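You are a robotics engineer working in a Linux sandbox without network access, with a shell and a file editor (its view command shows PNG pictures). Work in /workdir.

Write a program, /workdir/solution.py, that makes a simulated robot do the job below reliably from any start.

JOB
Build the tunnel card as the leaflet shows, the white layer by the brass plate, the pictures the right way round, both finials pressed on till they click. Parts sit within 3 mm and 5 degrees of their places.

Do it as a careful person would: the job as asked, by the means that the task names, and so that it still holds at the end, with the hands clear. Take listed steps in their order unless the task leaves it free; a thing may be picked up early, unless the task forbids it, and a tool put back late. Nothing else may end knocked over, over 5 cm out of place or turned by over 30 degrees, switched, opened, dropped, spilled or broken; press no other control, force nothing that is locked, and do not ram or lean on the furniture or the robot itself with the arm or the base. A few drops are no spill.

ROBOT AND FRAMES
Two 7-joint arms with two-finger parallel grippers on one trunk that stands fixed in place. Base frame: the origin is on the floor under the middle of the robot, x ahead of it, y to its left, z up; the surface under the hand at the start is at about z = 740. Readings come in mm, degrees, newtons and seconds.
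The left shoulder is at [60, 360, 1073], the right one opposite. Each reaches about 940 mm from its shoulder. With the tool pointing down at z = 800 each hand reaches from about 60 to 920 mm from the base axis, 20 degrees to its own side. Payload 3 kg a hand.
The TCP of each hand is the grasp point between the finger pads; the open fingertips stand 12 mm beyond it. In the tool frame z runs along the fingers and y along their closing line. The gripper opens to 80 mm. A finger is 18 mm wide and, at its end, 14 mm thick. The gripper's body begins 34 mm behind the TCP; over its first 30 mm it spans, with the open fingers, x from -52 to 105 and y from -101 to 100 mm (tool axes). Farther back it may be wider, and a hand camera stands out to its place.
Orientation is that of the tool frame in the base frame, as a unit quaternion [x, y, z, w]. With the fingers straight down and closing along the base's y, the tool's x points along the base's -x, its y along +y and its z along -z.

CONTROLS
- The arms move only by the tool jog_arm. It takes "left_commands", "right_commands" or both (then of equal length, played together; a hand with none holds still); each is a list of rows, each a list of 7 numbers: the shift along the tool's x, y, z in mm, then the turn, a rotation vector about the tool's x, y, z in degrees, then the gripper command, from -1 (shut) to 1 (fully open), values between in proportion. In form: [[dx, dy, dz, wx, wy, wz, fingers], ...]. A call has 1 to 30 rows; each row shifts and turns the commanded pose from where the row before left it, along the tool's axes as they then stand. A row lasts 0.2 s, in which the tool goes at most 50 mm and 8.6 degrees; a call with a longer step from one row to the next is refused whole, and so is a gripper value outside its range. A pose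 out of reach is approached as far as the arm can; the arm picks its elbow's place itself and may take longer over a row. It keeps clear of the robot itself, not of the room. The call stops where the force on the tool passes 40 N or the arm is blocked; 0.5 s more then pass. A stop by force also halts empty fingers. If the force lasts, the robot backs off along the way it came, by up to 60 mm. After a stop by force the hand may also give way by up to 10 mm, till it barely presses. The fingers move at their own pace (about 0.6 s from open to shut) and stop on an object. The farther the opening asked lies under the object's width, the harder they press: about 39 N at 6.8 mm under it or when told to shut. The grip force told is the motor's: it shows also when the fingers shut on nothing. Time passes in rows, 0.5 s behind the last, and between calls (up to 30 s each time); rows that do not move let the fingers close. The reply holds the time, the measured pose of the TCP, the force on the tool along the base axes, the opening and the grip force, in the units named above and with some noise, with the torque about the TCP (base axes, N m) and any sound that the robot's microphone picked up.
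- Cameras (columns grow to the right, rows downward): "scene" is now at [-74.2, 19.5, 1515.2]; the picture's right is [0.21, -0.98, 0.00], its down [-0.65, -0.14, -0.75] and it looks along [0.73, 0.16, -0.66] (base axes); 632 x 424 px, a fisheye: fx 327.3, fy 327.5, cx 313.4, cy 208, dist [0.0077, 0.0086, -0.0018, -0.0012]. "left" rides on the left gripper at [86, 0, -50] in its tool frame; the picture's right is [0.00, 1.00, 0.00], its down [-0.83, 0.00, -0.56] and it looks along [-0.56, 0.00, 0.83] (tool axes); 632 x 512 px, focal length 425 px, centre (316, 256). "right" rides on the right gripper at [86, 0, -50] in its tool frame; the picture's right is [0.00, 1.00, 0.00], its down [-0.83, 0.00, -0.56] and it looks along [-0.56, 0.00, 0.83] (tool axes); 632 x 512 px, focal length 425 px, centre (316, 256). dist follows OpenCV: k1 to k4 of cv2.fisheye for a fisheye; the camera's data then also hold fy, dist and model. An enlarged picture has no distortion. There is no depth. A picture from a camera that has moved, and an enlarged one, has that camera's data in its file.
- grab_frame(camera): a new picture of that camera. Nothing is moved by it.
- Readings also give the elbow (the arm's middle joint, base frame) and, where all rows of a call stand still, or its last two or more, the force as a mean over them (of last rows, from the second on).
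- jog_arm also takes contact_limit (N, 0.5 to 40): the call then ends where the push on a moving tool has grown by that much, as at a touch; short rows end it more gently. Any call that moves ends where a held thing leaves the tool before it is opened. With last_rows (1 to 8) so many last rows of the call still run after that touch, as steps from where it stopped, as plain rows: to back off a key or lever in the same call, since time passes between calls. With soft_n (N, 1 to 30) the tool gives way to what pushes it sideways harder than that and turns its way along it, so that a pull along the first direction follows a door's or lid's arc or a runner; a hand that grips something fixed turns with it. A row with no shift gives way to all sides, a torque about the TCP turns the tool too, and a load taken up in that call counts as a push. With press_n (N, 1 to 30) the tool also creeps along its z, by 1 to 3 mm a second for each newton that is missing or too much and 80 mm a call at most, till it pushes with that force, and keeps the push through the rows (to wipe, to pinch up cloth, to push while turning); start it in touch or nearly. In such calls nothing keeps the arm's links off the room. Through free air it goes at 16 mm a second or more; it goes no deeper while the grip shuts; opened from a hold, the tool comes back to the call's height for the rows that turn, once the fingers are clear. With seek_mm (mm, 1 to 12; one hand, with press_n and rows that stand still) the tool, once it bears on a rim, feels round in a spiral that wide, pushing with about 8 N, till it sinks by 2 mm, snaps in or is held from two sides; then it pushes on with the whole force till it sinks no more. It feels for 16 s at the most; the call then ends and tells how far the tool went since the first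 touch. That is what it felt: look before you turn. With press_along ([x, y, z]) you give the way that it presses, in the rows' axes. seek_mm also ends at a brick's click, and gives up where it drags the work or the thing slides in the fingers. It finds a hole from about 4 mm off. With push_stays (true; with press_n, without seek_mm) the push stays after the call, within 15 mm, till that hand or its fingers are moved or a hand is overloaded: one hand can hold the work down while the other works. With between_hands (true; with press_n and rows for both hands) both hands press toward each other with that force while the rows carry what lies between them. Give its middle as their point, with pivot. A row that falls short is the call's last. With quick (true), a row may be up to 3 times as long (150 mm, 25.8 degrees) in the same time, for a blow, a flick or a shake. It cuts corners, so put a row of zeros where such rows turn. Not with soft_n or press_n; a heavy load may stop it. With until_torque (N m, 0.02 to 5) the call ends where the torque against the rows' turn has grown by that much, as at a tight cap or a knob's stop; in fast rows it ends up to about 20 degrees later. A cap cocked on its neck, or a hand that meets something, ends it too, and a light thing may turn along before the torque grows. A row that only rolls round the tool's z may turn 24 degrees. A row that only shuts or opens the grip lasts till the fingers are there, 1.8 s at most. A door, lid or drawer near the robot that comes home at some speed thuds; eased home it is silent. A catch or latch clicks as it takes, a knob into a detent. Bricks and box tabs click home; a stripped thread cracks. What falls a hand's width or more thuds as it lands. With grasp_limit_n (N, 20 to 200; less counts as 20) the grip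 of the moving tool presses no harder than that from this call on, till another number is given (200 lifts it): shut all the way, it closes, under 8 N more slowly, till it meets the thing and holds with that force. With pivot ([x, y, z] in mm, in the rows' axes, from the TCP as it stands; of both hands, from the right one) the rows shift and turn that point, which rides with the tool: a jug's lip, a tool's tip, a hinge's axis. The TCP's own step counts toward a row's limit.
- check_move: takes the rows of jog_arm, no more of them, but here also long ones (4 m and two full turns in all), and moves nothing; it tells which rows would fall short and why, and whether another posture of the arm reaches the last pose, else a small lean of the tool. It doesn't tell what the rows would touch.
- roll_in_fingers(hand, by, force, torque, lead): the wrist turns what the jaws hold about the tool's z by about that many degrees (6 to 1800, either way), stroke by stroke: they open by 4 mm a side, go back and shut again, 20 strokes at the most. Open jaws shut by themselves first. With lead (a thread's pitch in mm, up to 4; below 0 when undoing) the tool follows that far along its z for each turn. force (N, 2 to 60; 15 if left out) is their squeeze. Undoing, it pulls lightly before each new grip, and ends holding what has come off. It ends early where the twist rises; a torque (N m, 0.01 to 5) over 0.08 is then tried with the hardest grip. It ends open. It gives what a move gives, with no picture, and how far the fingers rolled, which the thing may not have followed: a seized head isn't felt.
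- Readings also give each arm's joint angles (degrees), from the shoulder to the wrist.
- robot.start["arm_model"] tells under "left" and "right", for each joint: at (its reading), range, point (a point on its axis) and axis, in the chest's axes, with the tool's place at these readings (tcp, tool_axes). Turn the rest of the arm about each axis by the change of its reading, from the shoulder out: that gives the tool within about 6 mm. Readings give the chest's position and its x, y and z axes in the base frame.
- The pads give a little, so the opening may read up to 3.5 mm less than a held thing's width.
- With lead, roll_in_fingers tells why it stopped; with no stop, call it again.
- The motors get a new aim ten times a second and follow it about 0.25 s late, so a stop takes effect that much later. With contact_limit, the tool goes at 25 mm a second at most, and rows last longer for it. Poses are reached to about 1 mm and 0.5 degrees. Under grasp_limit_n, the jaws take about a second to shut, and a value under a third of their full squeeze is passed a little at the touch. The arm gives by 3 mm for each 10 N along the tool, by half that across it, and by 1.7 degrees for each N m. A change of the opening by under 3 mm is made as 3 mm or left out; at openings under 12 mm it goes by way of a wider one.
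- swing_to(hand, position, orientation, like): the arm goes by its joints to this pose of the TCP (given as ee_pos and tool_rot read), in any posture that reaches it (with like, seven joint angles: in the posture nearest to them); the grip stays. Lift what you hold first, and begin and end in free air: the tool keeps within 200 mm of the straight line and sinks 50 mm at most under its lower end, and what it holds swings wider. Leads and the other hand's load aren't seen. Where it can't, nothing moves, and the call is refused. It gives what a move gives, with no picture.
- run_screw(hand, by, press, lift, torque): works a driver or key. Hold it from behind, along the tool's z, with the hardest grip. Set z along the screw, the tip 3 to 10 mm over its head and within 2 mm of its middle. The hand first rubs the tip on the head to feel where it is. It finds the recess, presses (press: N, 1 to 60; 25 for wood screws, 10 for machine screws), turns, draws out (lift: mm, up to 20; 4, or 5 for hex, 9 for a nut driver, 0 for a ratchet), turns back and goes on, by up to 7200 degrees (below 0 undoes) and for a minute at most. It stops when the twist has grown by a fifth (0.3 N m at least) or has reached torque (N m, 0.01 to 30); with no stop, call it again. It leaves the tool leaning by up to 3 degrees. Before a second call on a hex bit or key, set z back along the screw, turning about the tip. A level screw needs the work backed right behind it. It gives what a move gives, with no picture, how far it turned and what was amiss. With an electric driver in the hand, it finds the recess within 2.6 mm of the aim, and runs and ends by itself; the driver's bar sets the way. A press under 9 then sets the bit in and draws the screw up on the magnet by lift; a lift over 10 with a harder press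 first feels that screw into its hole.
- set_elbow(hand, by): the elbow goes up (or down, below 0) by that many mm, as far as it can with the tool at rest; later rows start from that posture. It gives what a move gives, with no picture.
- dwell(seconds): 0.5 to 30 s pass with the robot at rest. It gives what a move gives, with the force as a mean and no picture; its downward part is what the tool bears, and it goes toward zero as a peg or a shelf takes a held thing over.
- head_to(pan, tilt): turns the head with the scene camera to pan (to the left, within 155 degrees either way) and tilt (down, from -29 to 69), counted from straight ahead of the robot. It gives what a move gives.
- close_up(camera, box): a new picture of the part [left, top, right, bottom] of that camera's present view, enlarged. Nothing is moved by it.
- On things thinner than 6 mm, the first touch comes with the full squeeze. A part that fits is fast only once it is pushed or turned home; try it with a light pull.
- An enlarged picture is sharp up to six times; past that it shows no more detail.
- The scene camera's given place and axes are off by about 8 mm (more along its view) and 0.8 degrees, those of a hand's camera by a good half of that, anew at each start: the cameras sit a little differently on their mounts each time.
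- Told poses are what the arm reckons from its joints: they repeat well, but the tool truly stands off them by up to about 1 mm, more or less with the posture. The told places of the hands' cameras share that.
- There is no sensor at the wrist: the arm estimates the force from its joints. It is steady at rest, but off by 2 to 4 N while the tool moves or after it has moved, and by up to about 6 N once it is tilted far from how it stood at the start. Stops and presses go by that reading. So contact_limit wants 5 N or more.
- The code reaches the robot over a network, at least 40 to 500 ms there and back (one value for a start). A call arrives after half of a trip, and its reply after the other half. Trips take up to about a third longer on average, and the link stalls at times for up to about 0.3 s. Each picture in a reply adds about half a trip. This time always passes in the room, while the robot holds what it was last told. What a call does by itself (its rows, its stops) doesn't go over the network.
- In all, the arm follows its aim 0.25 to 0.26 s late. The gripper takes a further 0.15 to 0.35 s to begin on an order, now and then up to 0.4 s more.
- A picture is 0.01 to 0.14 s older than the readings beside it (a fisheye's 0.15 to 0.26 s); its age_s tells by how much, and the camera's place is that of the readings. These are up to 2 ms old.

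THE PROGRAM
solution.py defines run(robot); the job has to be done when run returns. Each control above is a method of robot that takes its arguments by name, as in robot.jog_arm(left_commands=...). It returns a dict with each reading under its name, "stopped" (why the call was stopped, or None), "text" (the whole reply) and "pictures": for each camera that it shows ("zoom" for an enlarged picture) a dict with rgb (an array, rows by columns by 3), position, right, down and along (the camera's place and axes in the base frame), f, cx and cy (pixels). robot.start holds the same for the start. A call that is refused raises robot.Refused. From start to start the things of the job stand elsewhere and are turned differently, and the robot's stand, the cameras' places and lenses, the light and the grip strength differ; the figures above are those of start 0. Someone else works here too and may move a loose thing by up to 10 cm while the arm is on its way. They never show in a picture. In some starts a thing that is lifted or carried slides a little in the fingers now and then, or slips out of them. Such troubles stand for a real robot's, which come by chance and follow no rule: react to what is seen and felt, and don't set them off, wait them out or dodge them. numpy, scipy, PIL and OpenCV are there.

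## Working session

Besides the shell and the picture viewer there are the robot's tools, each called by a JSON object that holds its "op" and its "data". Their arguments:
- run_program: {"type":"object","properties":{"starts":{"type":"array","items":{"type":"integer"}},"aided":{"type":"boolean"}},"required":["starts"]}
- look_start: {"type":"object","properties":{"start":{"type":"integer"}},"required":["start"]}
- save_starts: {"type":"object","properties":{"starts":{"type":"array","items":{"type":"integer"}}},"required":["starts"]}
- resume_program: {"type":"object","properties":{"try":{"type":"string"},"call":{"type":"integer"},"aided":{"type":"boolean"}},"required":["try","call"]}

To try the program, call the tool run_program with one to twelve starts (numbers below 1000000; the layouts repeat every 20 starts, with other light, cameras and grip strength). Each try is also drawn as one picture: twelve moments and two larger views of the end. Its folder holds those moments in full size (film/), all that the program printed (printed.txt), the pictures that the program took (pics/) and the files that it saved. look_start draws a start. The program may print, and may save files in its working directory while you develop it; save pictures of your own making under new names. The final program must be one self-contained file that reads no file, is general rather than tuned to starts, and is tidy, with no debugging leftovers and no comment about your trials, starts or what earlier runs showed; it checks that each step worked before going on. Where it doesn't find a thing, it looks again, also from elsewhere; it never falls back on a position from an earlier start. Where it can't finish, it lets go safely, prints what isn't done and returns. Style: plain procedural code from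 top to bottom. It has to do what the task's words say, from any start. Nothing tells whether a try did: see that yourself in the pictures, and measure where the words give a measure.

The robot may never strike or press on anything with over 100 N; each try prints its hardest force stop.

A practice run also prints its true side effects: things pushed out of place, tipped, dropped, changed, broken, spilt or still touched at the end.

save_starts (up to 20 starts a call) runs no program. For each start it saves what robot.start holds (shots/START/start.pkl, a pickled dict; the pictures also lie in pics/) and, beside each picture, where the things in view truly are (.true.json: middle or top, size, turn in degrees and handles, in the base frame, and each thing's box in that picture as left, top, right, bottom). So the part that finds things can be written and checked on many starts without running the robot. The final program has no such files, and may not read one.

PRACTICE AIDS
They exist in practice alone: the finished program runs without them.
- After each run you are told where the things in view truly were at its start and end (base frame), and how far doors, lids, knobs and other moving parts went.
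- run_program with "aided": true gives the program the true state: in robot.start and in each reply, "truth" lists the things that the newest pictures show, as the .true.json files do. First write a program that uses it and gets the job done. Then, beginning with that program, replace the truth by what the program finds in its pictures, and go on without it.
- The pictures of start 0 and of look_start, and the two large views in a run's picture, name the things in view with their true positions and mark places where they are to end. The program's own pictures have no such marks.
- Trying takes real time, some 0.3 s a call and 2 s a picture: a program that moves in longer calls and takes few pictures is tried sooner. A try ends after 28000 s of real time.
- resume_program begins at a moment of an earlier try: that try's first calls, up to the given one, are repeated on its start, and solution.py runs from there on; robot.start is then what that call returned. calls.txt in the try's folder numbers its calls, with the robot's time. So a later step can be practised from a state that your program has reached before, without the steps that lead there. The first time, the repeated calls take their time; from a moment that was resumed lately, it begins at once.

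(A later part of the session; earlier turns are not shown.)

```bash
cd /workdir && cat src/d_find.py src/e_card.py
```

```text
# ---------------------------------------------------------------- searching for a part

# Colours against the table's, as logarithms (brightness, red over green, green over blue): mean and spread.
COLOURS = {'plinth': ((-0.35, 0.04, -0.18), (0.35, 0.09, 0.13)), 'bar': ((-0.38, 0.06, -0.16), (0.3, 0.08, 0.12)),
           'side': ((-0.45, 0.11, 0.05), (0.45, 0.08, 0.16)), 'finial': ((-0.55, -0.5, -1.2), (0.6, 0.2, 0.3)),
           'yellow': ((-0.7, 0, 1.5), (0.6, 0.4, 0.65)), 'purple': ((-0.6, 0.22, -1.05), (0.6, 0.2, 0.35)),
           'red': ((-0.95, 1.1, 0.1), (0.7, 0.35, 0.35)), 'blue': ((-0.8, -0.65, -1.15), (0.7, 0.35, 0.4)),
           'green': ((-0.8, -0.85, 0.4), (0.7, 0.35, 0.35)), 'white': ((0.1, -0.19, -0.42), (0.45, 0.1, 0.16)),
           'table': ((0, 0, 0), (0.3, 0.08, 0.13))}
BENCH = np.array([(300, -520, TABLE), (930, 460, TABLE + 120)])  # the room in which parts are looked for


def table_colour(views):
    logs = np.log(np.vstack([view['image'][::4, ::4].reshape(-1, 3) for view in views]) + 8)
    warmth = logs[:, 0] - logs[:, 2]
    return np.median(logs[warmth >= np.median(warmth)], axis=0)


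def likeness(view, name):
    """For each pixel, how well it has the part's colour."""
    logs = np.log(view['image'] + 8) - S.table_colour[view['hand']]
    tint = np.dstack([logs.mean(2), logs[..., 0] - logs[..., 1], logs[..., 1] - logs[..., 2]])
    mean, spread = COLOURS.get(kind(name)) or COLOURS[name.split()[0]]
    return np.exp(-0.5 * (((tint - mean) / spread) ** 2).sum(2)).astype(np.float32)


def edge_maps(view):
    """How clear an edge each pixel shows, for eight directions; the edges of known parts are left out."""
    gx, gy = (cv2.Sobel(view['image'], -1, *order) / 4 for order in ((1, 0), (0, 1)))
    level = view['image'].mean(2) + 25
    unknown = np.ones(level.shape, np.uint8)
    if S.pose:
        for a, b in pixels(view, visible_pieces(view, S.pose, [])).astype(int):
            cv2.line(unknown, a, b, 0, 4)
    maps = []
    for angle in np.arange(8) * math.pi / 8:
        c, s = math.cos(angle), math.sin(angle)
        contrast = (norm(gy * c - gx * s, axis=2) - 0.7 * norm(gx * c + gy * s, axis=2)) / level
        maps.append(np.clip((contrast - 0.04) / 0.12, 0, 1) * unknown)
    return np.dstack(maps).astype(np.float32)


def depth_map(view):
    """For each pixel, how far off the nearest known part or hand is."""
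    depth = np.full(view['size'][::-1], 9999, np.float32)
    for pose, boxes in solids() + view['hands']:
        for box in boxes:
            points = apply(pose, corners([box]))
            distances = apply(inv(view['eye']), points)[:, 2]
            if distances.min() > 10:
                covered = cv2.fillConvexPoly(np.zeros(depth.shape, np.uint8), cv2.convexHull(pixels(view, points).astype(np.int32)), 1)
                depth[(covered > 0) & (depth > distances.mean())] = distances.mean()
    return depth


def probes(name):
    """For each octant that an eye may be in, the ends of pieces of the part's edges that it sees."""
    pieces = []
    for signs in itertools.product((-1, 1), repeat=3):
        along = -np.array(signs) / math.sqrt(3)
        eye = frame(centre(name) - 400 * along, Rotation.align_vectors([along], [(0, 0, 1)])[0].as_rotvec(degrees=True))
        seen = visible_pieces({'eye': eye, 'f': 1400, 'centre': 400, 'size': 800, 'hands': []}, {name: np.eye(4)}, [])
        pieces.append(seen[np.linspace(0, len(seen) - 1, 56).astype(int)].reshape(-1, 3))
    return np.array(pieces) - centre(name)


def look_up(view, image, turns, places, points):
    """The sum and count of the image's values under the points of many trial poses.

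    If the image has channels, the points go in pairs, and each pair is looked up in the channel of its direction.
    """
    eye = inv(view['eye']).astype(np.float32)
    d = points.astype(np.float32) @ (eye[:3, :3] @ turns.astype(np.float32)).transpose(0, 2, 1)
    d += apply(eye, places).astype(np.float32)[:, None]
    uv = d[..., :2] * (np.float32(view['f']) / np.maximum(d[..., 2:], 1)) + view['centre'].astype(np.float32)
    channel = 0
    if image.ndim == 3:
        run, uv, d = uv[:, 1::2] - uv[:, 0::2], (uv[:, 1::2] + uv[:, 0::2]) / 2, d[:, 0::2]
        channel = np.rint(np.arctan2(run[..., 1], run[..., 0]) * (8 / math.pi)).astype(int) % 8
    u, v = uv[..., 0].astype(int), uv[..., 1].astype(int)
    shown = (u > 0) & (v > 0) & (u < image.shape[1]) & (v < image.shape[0])
    u, v = u * shown, v * shown
    shown &= d[..., 2] < view['depth'][v, u] + 10
    return (np.atleast_3d(image)[v, u, channel] * shown).sum(1), shown.sum(1)


def mean_over(readings, least):
    """The mean of what look_up read in several views, counting at least so many points."""
    total, count = np.sum(readings, axis=0)
    return total / np.maximum(count, least)


def guesses(name, views, anyhow, hints):
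    """Poses in which the part might be, best first: standing as it was laid out, or lying anyhow.

    Many trial poses are strewn over the bench, most where its colour shows and near the hints.
    Those that lie best on its colour and on edges are varied, in ever smaller steps.
    """
    views = [{**view, 'depth': depth_map(view)} for view in views]
    inside, pieces = skin(name, 32) - centre(name), probes(name)
    box = extent(name) - centre(name)
    box = corners([np.column_stack([box.min(0), box.max(0)]).ravel()])
    radius, enough = norm(box[0]), min(2, len(views))
    colours, edges = [likeness(view, name) for view in views], [edge_maps(view) for view in views]
    colours = [c * (1 - 0.8 * cv2.blur(c, (int(radius) + 20,) * 2)) for c in colours]

    def colour_score(turns, places, points, blur):
        return mean_over([look_up(view, cv2.GaussianBlur(c, (0, 0), blur), turns, places, points)
                          for view, c in zip(views, colours)], len(points) * enough)

    def edge_score(turns, places, reach):
        readings, disc = [], cv2.getStructuringElement(cv2.MORPH_ELLIPSE, (reach * 2 - 1,) * 2)
        for view, e in zip(views, edges):
            e = cv2.GaussianBlur(cv2.dilate(e, disc), (0, 0), reach / 2)
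            e -= 0.7 * cv2.blur(e.mean(2), (25, 25))[..., None]
            octant = (np.einsum('nij,ni->nj', turns, view['eye'][:3, 3] - places) > 0) @ (4, 2, 1)
            readings.append(look_up(view, e, turns, places, pieces[octant]))
        return mean_over(readings, 56 * enough)

    def settle(turns, places):
        """Lifts the trial poses out of the table; a standing part has its known height."""
        lowest = (turns[:, 2] @ box.T).min(1)
        places[:, 2] = np.maximum(places[:, 2], TABLE - lowest) if anyhow else TABLE + STANDS_ON[kind(name)] - lowest
        return places

    n, rng = 90000, S.rng
    places = rng.uniform(*BENCH, (n, 3))
    if not anyhow:
        places = settle(np.eye(3)[None], places)
    weight = colour_score(np.eye(3)[None].repeat(n, 0), places, np.zeros((1, 3)), radius / 4) ** 2 + 1e-9
    places = places[rng.choice(n, n, p=weight / weight.sum())] + rng.normal(size=(n, 3)) * radius / 8
    yaws = rng.uniform(0, 360, n)
    for i, hint in enumerate(hints):
        near = np.arange(i, n // 3, len(hints))
        places[near, :2] = apply(hint, centre(name))[:2] + rng.normal(size=(len(near), 2)) * 45
        yaws[near] = rng.normal(heading(hint[:, 0]), 5, len(near))
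    turns = Rotation.from_euler('z', yaws[:, None], degrees=True).as_matrix()
    if anyhow:
        square = Rotation.create_group('O')[rng.integers(24, size=n)]
        askew = Rotation.from_rotvec(rng.normal(size=(n, 3)) * rng.choice((0, 0.15, 0.6), (n, 1)))
        turns = Rotation.from_euler('z', rng.uniform(0, 7, (n, 1))).as_matrix() @ (square * askew).as_matrix()
        places[:, 2] -= 120 * (rng.random(n) < 0.4)
    places = settle(turns, places)
    best = np.argsort(-colour_score(turns, places, inside[:12], 4) - 0.1 * rng.random(n))[:n // 3]
    turns, places = turns[best], places[best]
    for reach in (8, 6, 5, 4, 3, 2, 2):
        if reach < 8:
            fresh = (np.arange(len(places) * 30) % 30 > 0)[:, None]
            change = rng.normal(size=(len(fresh), 6)) * fresh * reach * rng.uniform(0.3, 1.1, (len(fresh), 1))
            change[:, 3:] *= np.array((anyhow, anyhow, 1)) / max(radius, 30)
            turns = Rotation.from_rotvec(change[:, 3:]).as_matrix() @ turns.repeat(30, 0)
            places = settle(turns, places.repeat(30, 0) + change[:, :3])
        order = np.argsort(-edge_score(turns, places, reach) - 0.7 * colour_score(turns, places, inside, reach / 2))
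        cells = np.rint(np.hstack([places / 12, turns[:, :, 2] * 2, turns[:, :, 0] * 2 * (radius > 20)]))[order]
        order = order[np.sort(np.unique(cells, axis=0, return_index=True)[1])]
        regions = np.rint(places[order, :2] / (radius + 10)) @ (1, 1000)
        rank = np.array([np.sum(regions[:i] == region) for i, region in enumerate(regions[:3000])])
        best = order[:3000][rank < reach * 3][:reach * 45]
        turns, places = turns[best], places[best]
    found = []
    for turn, place in zip(turns, places):
        if all(norm(place - apply(other, centre(name))) > max(radius / 3, 14) for other in found):
            found.append(frame(place, Rotation.from_matrix(turn).as_rotvec(degrees=True)) @ frame(-centre(name)))
    return found


def colour_share(name, pose, views):
    """How well the pictures show the part's colour where it ought to be."""
    points, found = apply(pose, skin(name, 300)), []
    for view in views:
        seen = in_sight(view, points, [(pose, SHAPES[name]['boxes']), *solids(skip=[name])])
        if seen.any():
            found.append(sample(likeness(view, name), pixels(view, points[seen])[None])[0])
    return float(np.concatenate(found).mean()) if found else 0.0


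def facing(name, pose, views):
    """From -1 to 1: how far a layer's colour follows its skyline rather than that of the layer turned round."""
    if len(SKYLINES.get(name, ())) < 3:
        return 0.0
    x, z = np.mgrid[-48:49, -72:-14].reshape(2, -1)
    own, mirrored = (np.interp(u, *np.transpose(SKYLINES[name])) for u in (x, -x))
    telling, found = (z < own - 0.5) & (z > mirrored + 0.5), []
    for view in views:
        eye = apply(inv(pose), view['eye'][:3, 3])
        y = np.full(len(x), -1.5 * np.sign(eye[1]) * np.sign(eye[2] + 60))
        pair = [apply(pose, np.column_stack([u, y, z])[telling]) for u in (x, -x)]
        seen = in_sight(view, pair[0], solids(skip=[name])) & in_sight(view, pair[1], solids(skip=[name]))
        solid, clear = (sample(likeness(view, name), pixels(view, points)[None])[0] > 0.03 for points in pair)
        found.append((abs(eye[1]) / norm(eye)) ** 2 * np.array([solid[seen].sum() - clear[seen].sum(), seen.sum() + 20]))
    return np.divide(*np.sum(found, axis=0))


def best_fit(name, guess, views, sigma, flips):
    """Fits the part near the guess, also turned end for end; returns the best pose and how well the views bear it out."""
    middle, options = frame(centre(name)), []
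    for flip in [(0, 0, 0), *flips]:
        pose = guess @ middle @ frame(turn=flip) @ inv(middle)
        motion, share = fit(views, {name: pose}, sigma, pose @ middle)
        as_laid_out = pose[2, 2] + pose[0, 1] * (kind(name) == 'layer')
        options.append((share + 0.02 * as_laid_out + 0.4 * facing(name, motion @ pose, views), motion @ pose, share))
    _, pose, share = max(options, key=lambda option: option[0])
    return pose, share - max(0, 0.3 - colour_share(name, pose, views))


def ratings(name, pose, views, slack):
    """How well each view by itself bears the pose out, given so much slack."""
    sigma, lack = np.multiply((1, 1, 1, 0.4, 0.4, 0.4), slack), max(0, 0.3 - colour_share(name, pose, views))
    return [fit([view], {name: pose}, sigma, pose)[1] - lack for view in views]


def candidates(name, views, anyhow, hints=()):
    """Poses of the part that the views bear out, each with its rating, best first."""
    sigma = (3, 3, 3, 3, 3, 3) if anyhow else (4, 4, 1, 1.5 * (kind(name) == 'layer'), 0, 4)
    flips = [(0, 0, 180)] * (kind(name) in ('side', 'layer')) + [(180, 0, 0), (0, 180, 0)] * anyhow
    if kind(name) == 'finial':
        sigma, flips = (2, 2, 3, 9 * anyhow, 9 * anyhow, 0), [(180, 0, 0)]
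    twins = [pose for other, pose in S.pose.items() if other != name and kind(other) == kind(name)]
    free = [pose for pose in guesses(name, views, anyhow, hints) if all(norm(pose[:3, 3] - twin[:3, 3]) > 12 for twin in twins)]
    rated = [best_fit(name, guess, views, sigma, flips) for guess in free[:5]]
    return sorted([(pose, share - 0.02 * rank) for rank, (pose, share) in enumerate(rated)], key=lambda option: -option[1])


def survey():
    """Wide views of the bench by the free hands, from slightly different places each time."""
    views = []
    for hand in [hand for hand in SIGN if not S.held[hand]]:
        fingers(hand, 80)
        for spot in ((540, 150, 0, 62), (720, 150, 0, 62), (700, 170, -45, 50), (620, -40, -70, 50)):
            x, y, yaw, elevation = spot + S.rng.uniform(-1, 1, 4) * (20, 30, 8, 4)
            travel(hand, eye_pose((x, SIGN[hand] * y, TABLE + 30), 450, SIGN[hand] * yaw, elevation))
            views.append(picture(hand))
        S.table_colour[hand] = table_colour(views[-4:])
    S.overview = views
    return views


def nearer_hand(name):
    """The free hand whose shoulder is nearer to the part."""
    return min(SIGN, key=lambda hand: norm(S.pose[name][:3, 3] - shoulder(hand)) + 1000 * bool(S.held[hand]))


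def inspect(name):
    """Measures a loose part closely from two sides; tells whether it is there."""
    views = look_round(nearer_hand(name), [name], 250, 2)
    pose, upright = S.pose[name], tilt(S.pose[name]) < 8
    if kind(name) == 'finial':
        options = [best_fit(name, pose, views, (4, 4, 4, 15, 15, 0), [(180, 0, 0)]),
                   best_fit(name, frame(apply(pose, centre(name)) - centre(name)), views, (4, 4, 4, 0, 0, 0), [(180, 0, 0)])]
        pose, rating = max(options, key=lambda option: option[1] + 0.1 * (abs(option[0][2, 2]) > 0.99999))
    elif upright:
        pose, rating = best_fit(name, pose, views, (4, 4, 2, 2, 1, 3), [(0, 0, 180)])
    else:
        pose, rating = best_fit(name, pose, views, (4, 4, 4, 4, 4, 4), [(0, 0, 180), (180, 0, 0), (0, 180, 0)])
    if max(rating, min(ratings(name, pose, views, 0.5))) < 0.62:
        return False
    S.pose[name] = pose
    return True


def locate(name):
    """Makes sure where a loose part is; if it is not where it was, searches the bench for it."""
    if name in S.pose and inspect(name):
        return
    if name in S.pose:
        S.hints[name].append(S.pose.pop(name))
    views, hints = survey(), S.hints[name][-2:]
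    options = candidates(name, views, False, hints + kin(name)) + candidates(name, views, True, hints)
    tried = []
    for pose, rating in sorted(options, key=lambda option: -option[1]):
        if rating > 0.55 and len(tried) < 4 and all(norm(untwist(inv(pose) @ other)) > 12 for other in tried):
            tried.append(pose)
            S.pose[name] = pose
            if inspect(name):
                return
            del S.pose[name]
    raise Setback(f'the {name} was not found')


def kin(name):
    """The poses of the other loose parts of the same kind; such parts are laid out side by side."""
    return [pose for other, pose in S.pose.items() if kind(other) == kind(name) and other not in [name, *S.built]]
def free_spot():
    """A place within reach of both hands with bare table all round it."""
    known = outline([name for name in S.pose if name not in S.held.values()])
    known = np.vstack([known, *(apply(pose, corners(boxes)) for pose, boxes in S.holders)])
    spots = np.array([(x, y, TABLE) for x in range(420, 600, 20) for y in range(-200, 201, 25)])
    disc = np.array([(*point, 0) for radius in (20, 45, 70) for point in circle(0, 0, radius, 12)])
    points, bare = (spots[:, None] + disc).reshape(-1, 3), 0
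    for view in S.overview:
        shown = sample(likeness(view, 'table'), pixels(view, points)[None])[0] > 0.2
        bare = np.maximum(bare, shown & in_sight(view, points, []))
    room = norm((spots[:, None] - known)[..., :2], axis=2).min(1)
    cost = 300 * (1 - bare.reshape(len(spots), -1).mean(1)) - np.minimum(room, 140) + norm(spots - (480, 0, TABLE), axis=1) / 5
    return spots[cost.argmin()]


# ---------------------------------------------------------------- the plinth and the cameras

def calibrate(hand):
    """Finds how the hand's camera really sits, from views of the plinth from several sides."""
    sightings, outward = [], heading(S.pose['plinth'][:3, 3] - shoulder(hand))
    park(OTHER[hand])
    for turn, steep, distance in ((-75, 54, 200), (-30, 42, 330), (30, 66, 190), (75, 54, 300)):
        cross_over(hand, viewpoint(hand, ['plinth'], distance,
                                   lambda yaw, elevation: abs(yaw - outward - turn) / 8 + abs(elevation - steep) / 8))
        view = picture(hand, outline(['plinth']) * 1.3 - 0.3 * S.pose['plinth'][:3, 3])
        motion, share = fit([view], {'plinth': S.pose['plinth']}, (9, 9, 5, 0.5, 0.5, 3), S.pose['plinth'])
        if share < 0.7:
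            raise Setback('the plinth is not where it was')
        seen = motion @ S.pose['plinth']
        pieces = visible_pieces(view, {'plinth': seen}, solids(skip=['plinth']))
        sightings.append((view, apply(inv(seen), pieces.mean(1)), *nearest_edges(view, pieces, 3)))

    def plinth_at(x):
        return frame((*seen[:2, 3] + x[:2], TABLE + 20), (0, 0, heading(seen[:2, 0]) + x[2]))

    def residuals(x):
        """x: the plinth's place, the mount's error, and a small error of the arm in each view."""
        out = [x[3:9] / (5, 5, 5, 0.6, 0.6, 0.6)]
        for (view, model, points, normals, weights), wobble in zip(sightings, x[9:].reshape(-1, 6)):
            uv = pixels({**view, 'eye': view['told'] @ twist(x[3:9] + wobble)}, apply(plinth_at(x), model))
            out += [((uv - points) * normals).sum(1) * np.sqrt(weights) / 0.5, wobble / (0.3, 0.3, 0.3, 0.06, 0.06, 0.06)]
        return np.concatenate(out)

    x = least_squares(residuals, np.zeros(9 + 6 * len(sightings))).x
    x = least_squares(residuals, x, loss='soft_l1').x
    if np.abs(x[9:].reshape(-1, 6)[:, :3]).max() > 1.5:
        raise Setback('the views of the plinth disagree')
    S.mount_error[hand], S.pose['plinth'] = twist(x[3:9]), plinth_at(x)
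    return [{**view, 'eye': view['told'] @ S.mount_error[hand]} for view, *_ in sightings]


def face_the_plate(views):
    """Turns the plinth's frame so that the brass plate is on its -y face."""
    evidence = []
    for view, y in itertools.product(views, (-52, 52)):
        eye = apply(inv(S.pose['plinth']), view['eye'][:3, 3])
        spots = apply(S.pose['plinth'], [(x, y, -9) for x in (-12, -4, 4, 12, -45, -35, 35, 45)])
        if eye[1] / y > 1.8 and in_sight(view, spots, solids()).all():
            red = sample(view['image'], pixels(view, spots)[None])[0, :, 0]
            shines = np.median(red[:4]) / np.median(red[4:])
            evidence.append(np.clip(shines - 1.4, -0.4, 0.8) * np.sign(y))
    if abs(sum(evidence)) < 0.25:
        raise Setback('the brass plate was not made out')
    if sum(evidence) > 0:
        S.pose['plinth'] = S.pose['plinth'] @ frame(turn=(0, 0, 180))


def take_stock():
    """Finds the plinth, sets the cameras right by it, and notes roughly where the other parts are."""
    S.pose, views = {}, survey()
    found = [option for view in views[0::4] + views[1::4] for option in candidates('plinth', [view], False)[:1]]
    S.pose['plinth'] = max(found, key=lambda option: option[1])[0]
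    S.back = S.pose['plinth'][0, 3] + 130
    face_the_plate(calibrate('left') + calibrate('right'))
    S.overview = views = [{**view, 'eye': view['told'] @ S.mount_error[view['hand']]} for view in views]
    for name in list(PLACES)[1:]:
        for pose, rating in candidates(name, views, False, kin(name))[:1]:
            if rating > 0.7:
                S.pose[name] = pose
    S.holders = [(pose, HOLDERS[kind(name)]) for name, pose in S.pose.items() if kind(name) in HOLDERS]
    S.back = max(S.back, outline([name for name in S.pose if kind(name) != 'finial'])[:, 0].max() + 30)
    S.built = ['plinth']


# ---------------------------------------------------------------- the card

def goals(name):
    """The poses that are right for the part on the card."""
    turns = {'bar': (0, 180), 'finial': range(0, 360, 30)}.get(kind(name), (0,))
    return [S.pose['plinth'] @ PLACES[name] @ frame(turn=(0, 0, turn)) for turn in turns]


def misfit(name):
    """How the part stands off its place: sideways, upward, and by angle."""
    d = min((untwist(inv(goal) @ S.pose[name]) for goal in goals(name)), key=norm)
    return norm(d[:2]), d[2], norm(d[3:]) * (kind(name) != 'finial') + tilt(S.pose[name]) / 3 * (kind(name) == 'finial')


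def in_place(name):
    aside, up, angle = misfit(name)
    return aside < 2.2 and abs(up) < 1.8 and angle < 2.2


def settle_card(plinth):
    """Notes the plinth's pose, and that of the parts on it."""
    S.pose['plinth'] = plinth
    S.pose.update({name: goals(name)[0] for name in S.built})


def anchored(view):
    """The view, with its eye shifted so that it shows the card where that is known to be."""
    card = {name: S.pose[name] for name in S.built}
    motion, share = fit([view], card, (2, 2, 1.2, 0.15, 0.15, 1), S.pose['plinth'])
    if share < 0.6:
        raise Setback('the card does not look as it should')
    return {**view, 'eye': inv(motion) @ view['eye']}


def find_card():
    """Measures the plinth anew, and searches for it if it has been moved; returns the close views."""
    was = S.pose['plinth']
    for attempt in range(2):
        views = look_round(nearer_hand('plinth'), S.built, 320, 3)
        if measure(views, S.built, (5, 5, 0.4, 0, 0, 3), least=0.7) or measure(views, ['plinth'], (5, 5, 0.4, 0, 0, 3)):
            settle_card(S.pose['plinth'])
            return views
        if attempt == 0:
            for name in S.built:
                del S.pose[name]
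            found = candidates('plinth', survey(), False, [was])
            plinth = found[0][0] if found else was
            settle_card(plinth @ frame(turn=(0, 0, 180 * (plinth[:2, 0] @ was[:2, 0] < 0))))
    settle_card(was)
    raise Setback('the card was not found')


def audit():
    """Looks the card over from the top down; a part that is not seen in its place no longer counts as built."""
    views = [anchored(view) for view in find_card()]
    for name in S.built[:0:-1]:
        if measure(views, [name], (1, 1, 2, 1, 1, 1), least=0.45) and in_place(name):
            S.pose[name] = goals(name)[0]
            if kind(name) == 'bar':  # it locks in, and hides, all that is under it
                return
        else:
            S.built.remove(name)
```

```bash
cd /workdir && cat src/f_hold.py
```

```text
# ---------------------------------------------------------------- taking a part and changing the grip on it

Pinch = collections.namedtuple('Pinch', 'grip thickness opening cost')  # grip: the tool's pose in the part's frame
X, Y, Z = np.eye(3)
MEETING = (490, 0, TABLE + 250)  # where the hands pass a part between them
PITCHES = range(-40, 31, 10)  # at which the fingertips still reach the table
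SLANT_LIMIT = {'side': 36, 'layer': 24, 'bar': 24, 'finial': 15}  # of the tool, as it sets the part in


def jaws(point, along, closing, depth, thickness, room, cost=0, pitches=range(-60, 61, 15)):
    """Pinches of a point: the fingers come along one axis, pitched about their closing line, and reach depth past it."""
    for y, pitch in itertools.product((closing, -closing), pitches):
        pose = frame(point)
        pose[:3, :3] = np.column_stack([np.cross(y, along), y, along])
        grip = pose @ frame(turn=(0, -pitch, 0)) @ frame((0, 0, depth - 12))
        yield Pinch(grip, thickness, thickness + room, cost + abs(pitch) / 6)


def pinches(name):
    """All the ways to take hold of the part."""
    ways, signs = [], (1, -1)
    if kind(name) == 'finial':
        for turn in np.radians(range(0, 180, 15)):
            ways += jaws((0, 0, -10), -Z, np.array((math.cos(turn), math.sin(turn), 0)), 2.5, 16, 12, 0, range(-180, 180, 10))
    elif kind(name) == 'bar':
        for x, depth in itertools.product((0, 20, -20, 38, -38), (5, 2.5)):
            ways += jaws((x, 0, -3), -Z, Y, depth, 20, 20, abs(x) / 10 + 5 - depth)
        for a, b in itertools.product(signs, signs):
            ways += [*jaws((66 * a, 30 * b, -3), -a * X, Z, 6, 6, 22), *jaws((64 * a, 37 * b, -3), -b * Y, Z, 6, 6, 22)]
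            ways += jaws((64 * a, 32 * b, -3), -Z, X, 2.5, 18, 14)
    elif kind(name) == 'side':
        ways += [*jaws((0, 0, -6), -Z, X, 12, 11, 19, 0, range(-60, 61, 10)), *jaws((0, 0, -91), Z, X, 6, 10, 19)]
        for a, b in itertools.product(signs, signs):
            ways += [*jaws((0, 38 * a, -50 + 22 * b), -a * Y, X, 8, 11, 19), *jaws((0, 28 * a, -6), -Z, X, 8, 11, 19, 4)]
            ways += jaws((0, 0, -99), a * X, Y, 4 + b, 60, 14, 1 - b, range(-45, 46, 15))
    else:
        for x in (0, 22, -22, 45, -45):
            ways += [*jaws((x, 0, -8), -Z, Y, 7, 3, 27, abs(x) / 6), *jaws((x, 0, -79), Z, Y, 6, 3, 20)]
            ways += jaws((x, 0, -5), -Z, Y, 5, 3, 11, abs(x) / 6 + 8)
        for a, z in itertools.product(signs, (-20, -42, -64)):
            ways += jaws((55 * a, 0, z), -a * X, Y, 6, 3, 16)
        for a, b, depth in itertools.product(signs, signs, (1.2, 8) if SKYLINES[name] else ()):
            for z in (-27, -37, -47):
                ways += jaws((55 * a, 0, z), b * Y, X, depth, 10, 11, (8 - depth) / 2)
            ways += jaws((36 * a, 0, -6.35), b * Y, Z, depth, 12.7, 11, (8 - depth) / 2, (0, 15, -15))
    return ways


def best_goal(hand, name, grip):
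    """The goal that is easiest to reach with this grip, and its cost; 100 if the part can't be set in like this."""
    if norm(grip[:3, 3]) > 33 or slant(grip) > SLANT_LIMIT[kind(name)]:
        return None, 100

    def cost(goal):
        return max(strain(hand, goal @ grip), strain(hand, raised(goal @ grip, 110))) + backward(goal @ grip)

    goal = min(goals(name), key=cost)
    return goal, min(cost(goal), 100)


def backward(pose):
    """A cost for a tool pose whose camera stands out toward the leaflet."""
    return max(0, pose[0, 0]) * max(0, pose[0, 3] - 700) / 30


def onward(hand, name, grip):
    """The cost of all that is left to do once the hand holds the part like this."""
    if kind(name) == 'finial':
        pitch = heading(-grip[2, [2, 0]])
        return min(best_goal(hand, name, grip)[1], 50 + max(0, pitch - PITCHES[-1], PITCHES[0] - pitch) / 3)
    in_the_way = apply(grip, corners(hand_boxes(20)))[:, 2].max() - 20
    return min(best_goal(hand, name, grip)[1], 45 + max(0, in_the_way) / 5)


def leaning(name, grip, lean):
    """The part's pose once the jaws have turned it by this much: a layer in its slot about its foot, else about the grip."""
    pose = S.pose[name]
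    if kind(name) == 'layer' and tilt(pose) < 8:
        upright = frame(apply(pose, (0, 0, -84)), (0, 0, heading(pose[:2, 0])))
        return upright @ frame(turn=(lean / 4, 0, 0)) @ frame((0, 0, 84))
    return pose @ grip @ frame((0, 0, 7), (lean, 0, 0)) @ frame((0, 0, -7)) @ inv(grip)


def cheapest(options, extra):
    """Of options that begin with their cost, the best one when a dear-to-reckon extra cost is added."""
    best, least = None, math.inf
    for option in sorted(options, key=lambda option: option[0])[:1500]:
        if option[0] < least and (cost := option[0] + extra(*option[1:])) < least:
            best, least = option[1:], cost
    if best is None:
        raise Setback('no way to hold the part was found')
    return best


def plan(name):
    """Chooses the hand, the pinch and the lean that suit both the part's present place and its goal."""
    pose, middle, options = S.pose[name], frame(centre(name)), []
    if kind(name) == 'finial':
        S.pose[name] = frame(pose[:3, 3], (0, 0, heading(pose[:2, 2]))) @ frame(turn=(0, tilt(pose), 0))
    if kind(name) == 'bar' and tilt(pose) > 90:
        S.pose[name] = pose @ middle @ frame(turn=(180, 0, 0)) @ inv(middle)
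    for pinch in pinches(name):
        rest = {}
        for lean in (0, 12, -12, 20, -20, 28, -28) if pinch.thickness < 7 else (0,):
            at = leaning(name, pinch.grip, lean) @ pinch.grip
            if slant(at) > 70 or apply(at, corners(hand_boxes(pinch.opening)))[:, 2].min() < TABLE - 4:
                continue
            rest = rest or {hand: onward(hand, name, pinch.grip) + 3 * S.parked[hand] for hand in SIGN}
            cost = pinch.cost + abs(lean) * 0.4 + max(0, slant(at) - 30) / 4 + backward(at)
            cost += 20 * sum(norm(untwist(inv(at) @ tried)) < 20 for tried in S.tried)
            for hand in SIGN:
                effort = max(strain(hand, at), strain(hand, at @ frame((0, 0, -30))))
                options.append((cost + effort + rest[hand], hand, pinch, lean))

    def crowding(hand, pinch, lean):
        at, others = leaning(name, pinch.grip, lean) @ pinch.grip, solids(skip=[name])
        hits = clash(at, pinch.opening, others) + clash(at @ frame((0, 0, -30)), pinch.opening, others)
        hits += clash(at, pinch.opening, S.holders, -1) / 2 + clash(at, pinch.opening, [(S.pose[name], SHAPES[name]['boxes'])], 1)
        return 25 * math.sqrt(hits)

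    return cheapest(options, crowding)


def gripping(hand):
    return max(0.5, S.thickness[hand] - 3.8) < width(hand) < S.thickness[hand] + 2


def check_grip(hand):
    if not gripping(hand):
        raise Setback(f'the {S.held[hand]} is no longer in the fingers')


def close_in(hand, name, pinch, part):
    """Goes the last way to the part at this pose and shuts the fingers on it; backs off if that fails."""
    at, S.thickness[hand] = part @ pinch.grip, pinch.thickness
    if not follow(hand, [at @ frame((0, 0, -22))], 10) and feel_toward(hand, at, 5) < 4:
        if apply(at, (0, 0, 12))[2] < apply(part, extent(name))[:, 2].min() + 1:  # down to what it lies on
            feel_toward(hand, at @ frame((0, 0, 2.5)), 1)
        fingers(hand, 0)
        if gripping(hand):
            S.held[hand], S.hold[hand] = name, inv(tool(hand)) @ part
            return
        fingers(hand, pinch.opening)
    move(hand, [at @ frame((0, 0, -45))], 15)
    raise Setback(f'the fingers did not get hold of the {name}')


def take(name):
    hand, pinch, lean = plan(name)
    S.tried.append(leaning(name, pinch.grip, lean) @ pinch.grip)
    fingers(hand, pinch.opening)
    travel(hand, S.tried[-1] @ frame((0, 0, -40)))
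    sigma = (1.5, 1.5, 1.5, 0, 0, 0) if kind(name) == 'finial' else (1.5, 1.5, 0.8, 0.7, 0.3, 0.7)
    if not measure([picture(hand, outline([name]))], [name], sigma, least=0.45):
        raise Setback(f'the {name} is not where it was')
    S.rested, part = S.pose[name], leaning(name, pinch.grip, lean)
    close_in(hand, name, pinch, part)
    move(hand, [frame(25 * (part[:3, 2] if tilt(part) < 8 else Z)) @ tool(hand)], 8)
    check_grip(hand)
    S.tried.pop()
    S.sure = tilt(S.rested) < 8 or kind(name) == 'finial'


def study(hand, name):
    """Finds out how the part sits in the fingers, even if it has swung round in them."""
    poses = [down(MEETING, yaw) for yaw in range(0, 360, 30)]
    travel(hand, min(poses, key=lambda pose: strain(hand, pose) + norm(untwist(inv(pose) @ tool(hand))[3:]) / 30))
    views = [picture(hand), *look_round(OTHER[hand], [name], 400, 2)]
    check_grip(hand)
    pads, options = tool(hand) @ frame((0, 0, 7)), []
    for swing in range(-80, 81, 20):
        pose = pads @ frame(turn=(0, swing, 0)) @ inv(pads) @ S.pose[name]
        pose = fit(views, {name: pose}, (5, 1.5, 5, 3, 8, 3), pads)[0] @ pose
        options.append((np.mean(ratings(name, pose, views, 1)) - abs(swing) / 1000, pose))
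    share, pose = max(options, key=lambda option: option[0])
    if share < 0.6:
        set_down(hand)
        raise Setback(f'the {name} was not made out in the fingers')
    if facing(name, pose, views) < -0.3:
        pose = pose @ frame(turn=(0, 0, 180))
    S.pose[name], S.hold[hand], S.sure = pose, inv(tool(hand)) @ pose, True


def hand_over(giver, name):
    """Passes the part to the other hand, in a grip that is nearer to the one needed."""
    taker, held, options = OTHER[giver], inv(S.hold[giver]), []
    for pinch in pinches(name):
        apart = apply(held, WRIST) - apply(pinch.grip, WRIST)
        if norm(apart) < 270 or pinch.cost > 8:
            continue
        across = frame(turn=Rotation.align_vectors([SIGN[giver] * Y], [apart])[0].as_rotvec(degrees=True))
        cost = pinch.cost + onward(taker, name, pinch.grip) + 10 * S.rng.random() * min(S.setbacks, 2)
        for angle in range(0, 360, 20):
            part = frame(MEETING, (0, angle, 0)) @ across @ frame(-centre(name))
            slants = slant(part @ held), slant(part @ pinch.grip)
            if max(slants) < 100:
                options.append((cost + strain(giver, part @ held) + strain(taker, part @ pinch.grip) + sum(slants) / 10, pinch, part))

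    def crowding(pinch, part):
        hits = clash(part @ pinch.grip, pinch.opening, [(part @ held, hand_boxes(S.thickness[giver]))], 12)
        return 40 * math.sqrt(hits + clash(part @ pinch.grip, pinch.opening, [(part, SHAPES[name]['boxes'])], 2))

    pinch, part = cheapest(options, crowding)
    travel(giver, part @ held)
    check_grip(giver)
    fingers(taker, pinch.opening)
    for back, sigma in ((120, (3, 3, 3, 2, 2, 2)), (40, (1.5, 1.5, 1.5, 1, 1, 1))):
        cross_over(taker, S.pose[name] @ pinch.grip @ frame((0, 0, -back)))
        if not measure([picture(taker, outline([name]))], [name], sigma, tool(giver), least=0.5):
            raise Setback(f'the {name} has shifted in the fingers')
    close_in(taker, name, pinch, S.pose[name])
    S.held[giver] = None
    fingers(giver, S.thickness[giver] + 14)
    move(giver, [tool(giver) @ frame((0, 0, -120))], 20)


def set_down(hand):
    """Lays the held part on the bare table, as nearly upright (a finial) or flat as the hand can."""
    name, spot, options = S.held[hand], free_spot(), []
    for yaw, pitch in itertools.product(range(0, 360, 15), PITCHES):
        at = down(spot, yaw, pitch)
        points = apply(at @ S.hold[hand], extent(name))
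        lowest = min(points[:, 2].min(), apply(at, corners(hand_boxes(width(hand) + 14)))[:, 2].min())
        at = raised(at, TABLE - lowest)
        awry = tilt(at @ S.hold[hand]) if kind(name) == 'finial' else np.ptp(points[:, 2])
        options.append((strain(hand, at) + awry / 2 + points[:, 2].min() - lowest + abs(pitch) / 20 + clash(at, 30, solids([name])), at))
    at = min(options, key=lambda option: option[0])[1]
    travel(hand, raised(at, 20))
    feel_toward(hand, raised(at, -4), 2)
    S.held[hand] = None
    fingers(hand, width(hand) + 14)
    move(hand, [tool(hand) @ frame((0, 0, -45))], 10)
```

```bash
cd /workdir && cat src/g_job.py src/z_dev.py src/r4.py
```

```text
# ---------------------------------------------------------------- setting the parts in

DEPTH = {'side': 11, 'layer': 84, 'bar': 14, 'finial': 9}  # how far a part goes in


def post_watcher(hand, name):
    """Brings the free hand's camera round to where it shows the held part's face and the card."""
    face = heading(S.pose[name][:, 0 if kind(name) == 'side' else 1])
    weight = 6 if kind(name) in ('side', 'layer') else 0
    cross_over(hand, viewpoint(hand, [name, name, 'plinth'], 370,
                               lambda yaw, elevation: weight * math.sin(math.radians(yaw - face)) ** 2 + elevation / 10))


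def both_views(hand, name):
    """Views of the card and the part by both hands; the card's pose is corrected by the working hand's."""
    points = outline(S.built + [name])
    own = picture(hand, points)
    measure([own], S.built, (2, 2, 0.4, 0.1, 0.1, 1.5), least=0.6)
    return [own, anchored(picture(OTHER[hand], points))]


def watch(hand, name, doubt):
    """Measures the card, and how the part sits in the fingers."""
    check_grip(hand)
    sigma = np.multiply((1, 0.3, 1, 0.3, 1.2, 0.3), doubt)
    if not measure(both_views(hand, name), [name], sigma, tool(hand), least=0.55):
        raise Setback(f'the {name} does not sit in the fingers as it should')
    S.hold[hand] = inv(tool(hand)) @ S.pose[name]


def press_till_click(hand):
    for force in (20, 30):
        if not S.clicked:
            jog(hand, np.zeros((12, 6)), press_n=force, press_along=(-tool(hand)[2, :3]).tolist())


def put(hand, name):
    """Sets the held part in its place, with the other hand's camera looking on."""
    depth, opening = DEPTH[kind(name)], S.thickness[hand] + 10
    on_card = inv(S.pose['plinth']) @ best_goal(hand, name, inv(S.hold[hand]))[0]
    on_card = frame((*S.rng.normal(size=2) * min(0.2 * S.setbacks, 0.6), 0)) @ on_card

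    def aim(height):
        return raised(S.pose['plinth'] @ on_card, height) @ inv(S.hold[hand])

    travel(hand, aim(depth + 25))
    post_watcher(OTHER[hand], name)
    watch(hand, name, 4)
    move(hand, [aim(depth + 25), aim(depth + 5)], 8)
    for _ in range(3):
        watch(hand, name, 1.5)
        foot = (0, 0, -depth)
        if norm((apply(S.pose[name], foot) - apply(aim(0) @ S.hold[hand], foot))[:2]) < 0.8:
            break
        move(hand, [aim(depth + 5)], 4)
    S.clicked, end = False, -1
    if kind(name) == 'layer':  # the fingers have to stay above the layers beside it
        end = 1.5 - apply(inv(S.hold[hand]), corners(hand_boxes(opening)[:2]))[:, 2].min()
    follow(hand, [aim(depth + 3), aim(end)], 4 if kind(name) == 'layer' else 2, contact_limit=7)
    if kind(name) == 'finial' and tool(hand)[2, 3] < aim(depth - 2.5)[2, 3]:
        press_till_click(hand)
    elif tool(hand)[2, 3] > aim(end + 3)[2, 3]:
        raise Setback(f'the {name} did not go in')
    watch(hand, name, 1.5)
    if misfit(name)[0] > 3.5 or misfit(name)[2] > 3:
        raise Setback(f'the {name} went in askew')
    fingers(hand, opening)
    S.held[hand] = None
    move(hand, [raised(tool(hand), 70)], 20)
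    S.pose[name] = S.pose['plinth'] @ on_card
    if not measure(both_views(hand, name), [name], (1, 1, 4, 0.7, 1.5, 0.7), least=0.55) or not in_place(name):
        raise Setback(f'the {name} is not seen in its place')
    if kind(name) == 'finial' and not S.clicked:
        raise Setback(f'the {name} did not click')


def press_home(name):
    """Pushes a part that stands proud down with the shut fingers."""
    top = apply(S.pose[name], (0, 0, 14 * (kind(name) == 'side')))
    options = [(hand, down(top + (0, 0, 13), yaw)) for hand in SIGN for yaw in range(-90, 91, 30)]
    hand, touch = min(options, key=lambda option: strain(*option) + S.parked[option[0]] + abs(option[1][1, 0]))
    fingers(hand, 0)
    travel(hand, raised(touch, 12))
    follow(hand, [raised(touch, -misfit(name)[1] - 2)], 2, contact_limit=9)
    if kind(name) == 'finial':
        S.clicked = False
        press_till_click(hand)
    move(hand, [raised(touch, 40)], 15)
    if not inspect(name) or not in_place(name):
        raise Setback(f'the {name} does not go home')


def build_in(name):
    """Brings one part into its place, from wherever it now is."""
    for _ in range(10):
        hand = next((hand for hand in SIGN if S.held[hand] == name), None)
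        if not hand:
            locate(name)
            aside, up, angle = misfit(name)
            if in_place(name) and kind(name) != 'finial':
                return
            if aside < 3 and angle < 4 and up < 12 and S.setbacks < 3:
                return press_home(name)
            take(name)
        elif not S.sure:
            study(hand, name)
        elif best_goal(hand, name, inv(S.hold[hand]))[1] < 60:
            return put(hand, name)
        elif kind(name) == 'finial':
            set_down(hand)
        else:
            hand_over(hand, name)
    raise Setback(f'the {name} could not be brought into the right grip')


def take_note_of_losses():
    """Opens a hand that has lost its part; that is looked for where it was taken from, then where it fell."""
    for hand, name in S.held.items():
        if name:
            jog(hand, np.zeros((2, 6)))
        if name and not gripping(hand):
            S.hints[name].append(S.pose[name])
            S.pose[name], S.held[hand] = S.rested, None
            fingers(hand, width(hand) + 14)


def run(robot):
    S.robot, S.reply, S.rng = robot, robot.start, np.random.default_rng(0)
    S.grip, S.mount_error = {hand: 1.0 for hand in SIGN}, {hand: np.eye(4) for hand in SIGN}
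    S.parked, S.held = {hand: False for hand in SIGN}, {hand: None for hand in SIGN}
    S.hold, S.thickness, S.pose, S.table_colour, S.hints = {}, {}, {}, {}, collections.defaultdict(list)
    S.built, S.tried, S.clicked, S.setbacks = [], [], False, 0
    work()


def work():
    troubled = False
    for _ in range(36):
        name = next((name for name in PLACES if name not in S.built), None)
        try:
            if S.setbacks:
                take_note_of_losses()
            if not S.built:
                take_stock()
            elif not name or (troubled and S.setbacks in (0, 2, 5)):
                audit()
                troubled = False
                if len(S.built) == len(PLACES):
                    break
                continue
            else:
                build_in(name)
                S.built.append(name)
                settle_card(S.pose['plinth'])
            S.setbacks, S.tried = 0, []
        except (Setback, S.robot.Refused) as trouble:
            print('Setback:', trouble)
            S.setbacks, S.sure, troubled = S.setbacks + 1, False, bool(S.built)
            if S.setbacks > 8:
                break
    for hand in SIGN:
        if S.held[hand]:
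            set_down(hand)
        park(hand)
    print('Not done:', [name for name in PLACES if name not in S.built])


# ======== development hooks
import pickle, time, traceback, sys, os
np.set_printoptions(precision=2, suppress=True, linewidth=200)
_print = print
def print(*a, **k):
    if 'file' in k: return _print(*a, **k)
    with open('log.txt', 'a') as f: _print(*a, file=f)
    if str(a[0]).startswith(('Setback', 'Not done')): _print(*[str(x)[:130] for x in a], 'c', D.calls)
D = types.SimpleNamespace(n=0, truth={}, last=[], t0=time.time(), calls=0, quiet=False)
class Spy:
    def __init__(s, r): s.r = r; s.start = r.start; s.Refused = r.Refused; s.note(r.start)
    def note(s, out):
        if out.get('truth') is not None:
            D.last = out['truth'] if isinstance(out['truth'], list) else out['truth'].get('things', [])
        for line in out.get('text', '').split('\n'):
            if 'heard' in line.lower(): print('    [heard]', line, 'c', D.calls)
        if out.get('stopped'): print('    [stopped]', out['stopped'][:150], 't', out.get('t'), 'c', D.calls)
    def __getattr__(s, k):
        f = getattr(s.r, k)
        def g(**kw):
            out = f(**kw); D.calls += 1; s.note(out); return out
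        return g
def truth_pose(t):
    n = t['name']; up = 10 if 'plinth' in n else 42.3 if 'side' in n else 42 if 'layer' in n else 3.5 if 'bar' in n else 7.8
    return frame(np.add(t['centre'], (0, 0, up)), (0, 0, t['yaw']))
def mine(t):
    n = t['name']
    return 'plinth' if 'plinth' in n else 'side' if 'grooved' in n else 'finial' if 'finial' in n else 'top bar' if n == 'top bar' else n.split()[0] + ' layer' if n.endswith(' layer') else None
def from_truth(): pass
_picture, _fit, _run, _jog = picture, fit, run, jog
def jog(hand, rows, **o):
    why = _jog(hand, rows, **o)
    print(hand, D.calls, len(rows), untwist(tool(hand)).round(1), np.round(S.reply[hand + '_joint angles']), round(arm_state(hand, tool(hand))[0]), np.array(S.reply[hand + '_contact_force']), width(hand), why, file=open('jog.txt', 'a'))
    return why
def picture(hand, points=None):
    v = _picture(hand, points); D.n += 1; v['n'] = D.n; v['truth'] = list(D.last)
    pickle.dump({**v, 'image': cv2.imencode('.jpg', np.clip(v['image'] + .5, 0, 255).astype(np.uint8)[:, :, ::-1], [cv2.IMWRITE_JPEG_QUALITY, 97, cv2.IMWRITE_JPEG_SAMPLING_FACTOR, cv2.IMWRITE_JPEG_SAMPLING_FACTOR_444])[1], 'poses': dict(S.pose), 'table_colour': dict(S.table_colour), 'built': list(S.built)}, open(f'v{D.n:03d}.pkl', 'wb'))
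    return v
def versus(name, pose, views):
    c = apply(pose, centre(name) + (0, 0, 0)); near = [t for v in views for t in v['truth'] if mine(t) and mine(t) in name]
    if not near: return ''
    t = min(near, key=lambda t: norm(c - t['centre']))
    return f"vs {(c - t['centre']).round(1)} tilt {tilt(pose):.0f}/{t['tilt']} yaw {heading(pose[:, 0]):.0f}/{t['yaw']:.0f}"
def fit(views, poses, sigma, about):
    motion, share = _fit(views, poses, sigma, about)
    if D.quiet: return motion, share
    new = {n: motion @ p for n, p in poses.items()}; first = list(poses)[0]; counts = []
    for view in views:
        im = cv2.imread(f"o{view['n']:03d}.jpg") if len(poses) == 1 and first != 'plinth' and first in S.held.values() and len(views) < 3 and os.path.exists(f"o{view['n']:03d}.jpg") else None
        if im is None: im = np.clip(view['image'], 0, 255).astype(np.uint8)[:, :, ::-1].copy()
        pieces = visible_pieces(view, new, solids(skip=poses)); counts.append(len(pieces))
        if len(pieces):
            pts, nn, w = nearest_edges(view, pieces, 3); uv = pixels(view, pieces).mean(1); ok = (w > 0) & (abs(((pts - uv) * nn).sum(1)) < 1.5)
            for p, o in zip(uv, ok): cv2.circle(im, (int(p[0]), int(p[1])), 2, (0, 255, 0) if o else (255, 0, 255), -1)
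        cv2.imwrite(f"o{view['n']:03d}.jpg", im)
    print(f"    v{[v['n'] for v in views]} {first}{'+' * (len(poses) - 1)} {share:.2f}/{counts} d", untwist(inv(about) @ motion @ about).round(1), versus(first, new[first], views))
    return motion, share
_candidates = candidates
def candidates(name, views, anyhow, hints=()):
    D.quiet = True; out = _candidates(name, views, anyhow, hints); D.quiet = False
    print('  cand', name, anyhow, [v['n'] for v in views], *[f'| {r:.2f} {versus(name, p, views)}' for p, r in out[:3]])
    return out
_ratings = ratings
def ratings(*a):
    q = D.quiet; D.quiet = True; out = _ratings(*a); D.quiet = q
    return out
def brief(x):
    if isinstance(x, np.ndarray) and x.shape == (4, 4): return str(untwist(x).round(1))
    if isinstance(x, (list, tuple)): return '(' + ' '.join(brief(y) for y in x[:6]) + ')'
    return f"v{x['n']}" if isinstance(x, dict) else f'{x:.2f}' if isinstance(x, float) else str(x)
def traced(n, before=True):
    f = globals()[n]
    def g(*a, **k):
        if before:
            print(' ', n, brief(a), 'c', D.calls, 't', S.reply['t'])
            if n in ('build_in', 'audit'): pickle.dump({k: v for k, v in vars(S).items() if k not in ('robot', 'reply')}, open(f's{D.calls:04d}.pkl', 'wb'))
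        out = f(*a, **k)
        if not before: print('   ', n, brief(a), '->', brief(out))
        return out
    globals()[n] = g
for n in ('build_in', 'audit', 'put', 'take', 'press_home', 'take_stock', 'survey', 'press_till_click', 'study', 'hand_over', 'set_down', 'drag_to_edge', 'turn_over'):
    if n in globals(): traced(n)
for n in ('plan', 'inspect', 'misfit', 'ratings'):
    if n in globals(): traced(n, False)
DROPS = {}
_jog2 = jog
def jog(hand, rows, **o):
    name = S.held[hand]
    if name in DROPS and not o and np.abs(rows).sum() > 1:
        DROPS[name] -= len(rows)
        if DROPS[name] < 0:
            k = len(rows) + DROPS.pop(name)
            if k > 26: _jog2(hand, rows[:k - 2]); rows = rows[k - 2:]; k = 2
            g = (width(hand) + 14) / 40 - 1
            S.reply = S.robot.jog_arm(**{hand + '_commands': [[*map(float, r), -1.0 if i < k else g] for i, r in enumerate([*rows[:k + 3], *np.zeros((1, 6))])]})
            _jog2(hand, np.zeros((5, 6))); print('    [test drop]', name, S.pose[name][:3, 3].round())
            return 'the held thing left the tool'
    return _jog2(hand, rows, **o)
def resumed(robot, state):
    vars(S).update(pickle.load(open(state, 'rb')))
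    robot.start = dict(robot.start); robot.start.setdefault('arm_model', pickle.load(open('/workdir/shots/0/start.pkl', 'rb'))['arm_model'])
    S.robot, S.reply = robot, robot.start; D.calls = int(state[-8:-4])
def run(robot):
    try: _run(Spy(robot))
    except Exception: traceback.print_exc(file=sys.stdout)
    _print('end t', S.reply['t'], 'real', round(time.time() - D.t0), 'calls', D.calls)
def _run(robot):
    resumed(robot, '/workdir/runs/015_start47/s0113.pkl')
    for N, name in enumerate(('first side',)):
        for attempt in range(3):
            try:
                build_in(name); break
            except (Setback, S.robot.Refused) as e:
                print('Setback:', e); S.setbacks += 1; S.sure = False; take_note_of_losses()
```

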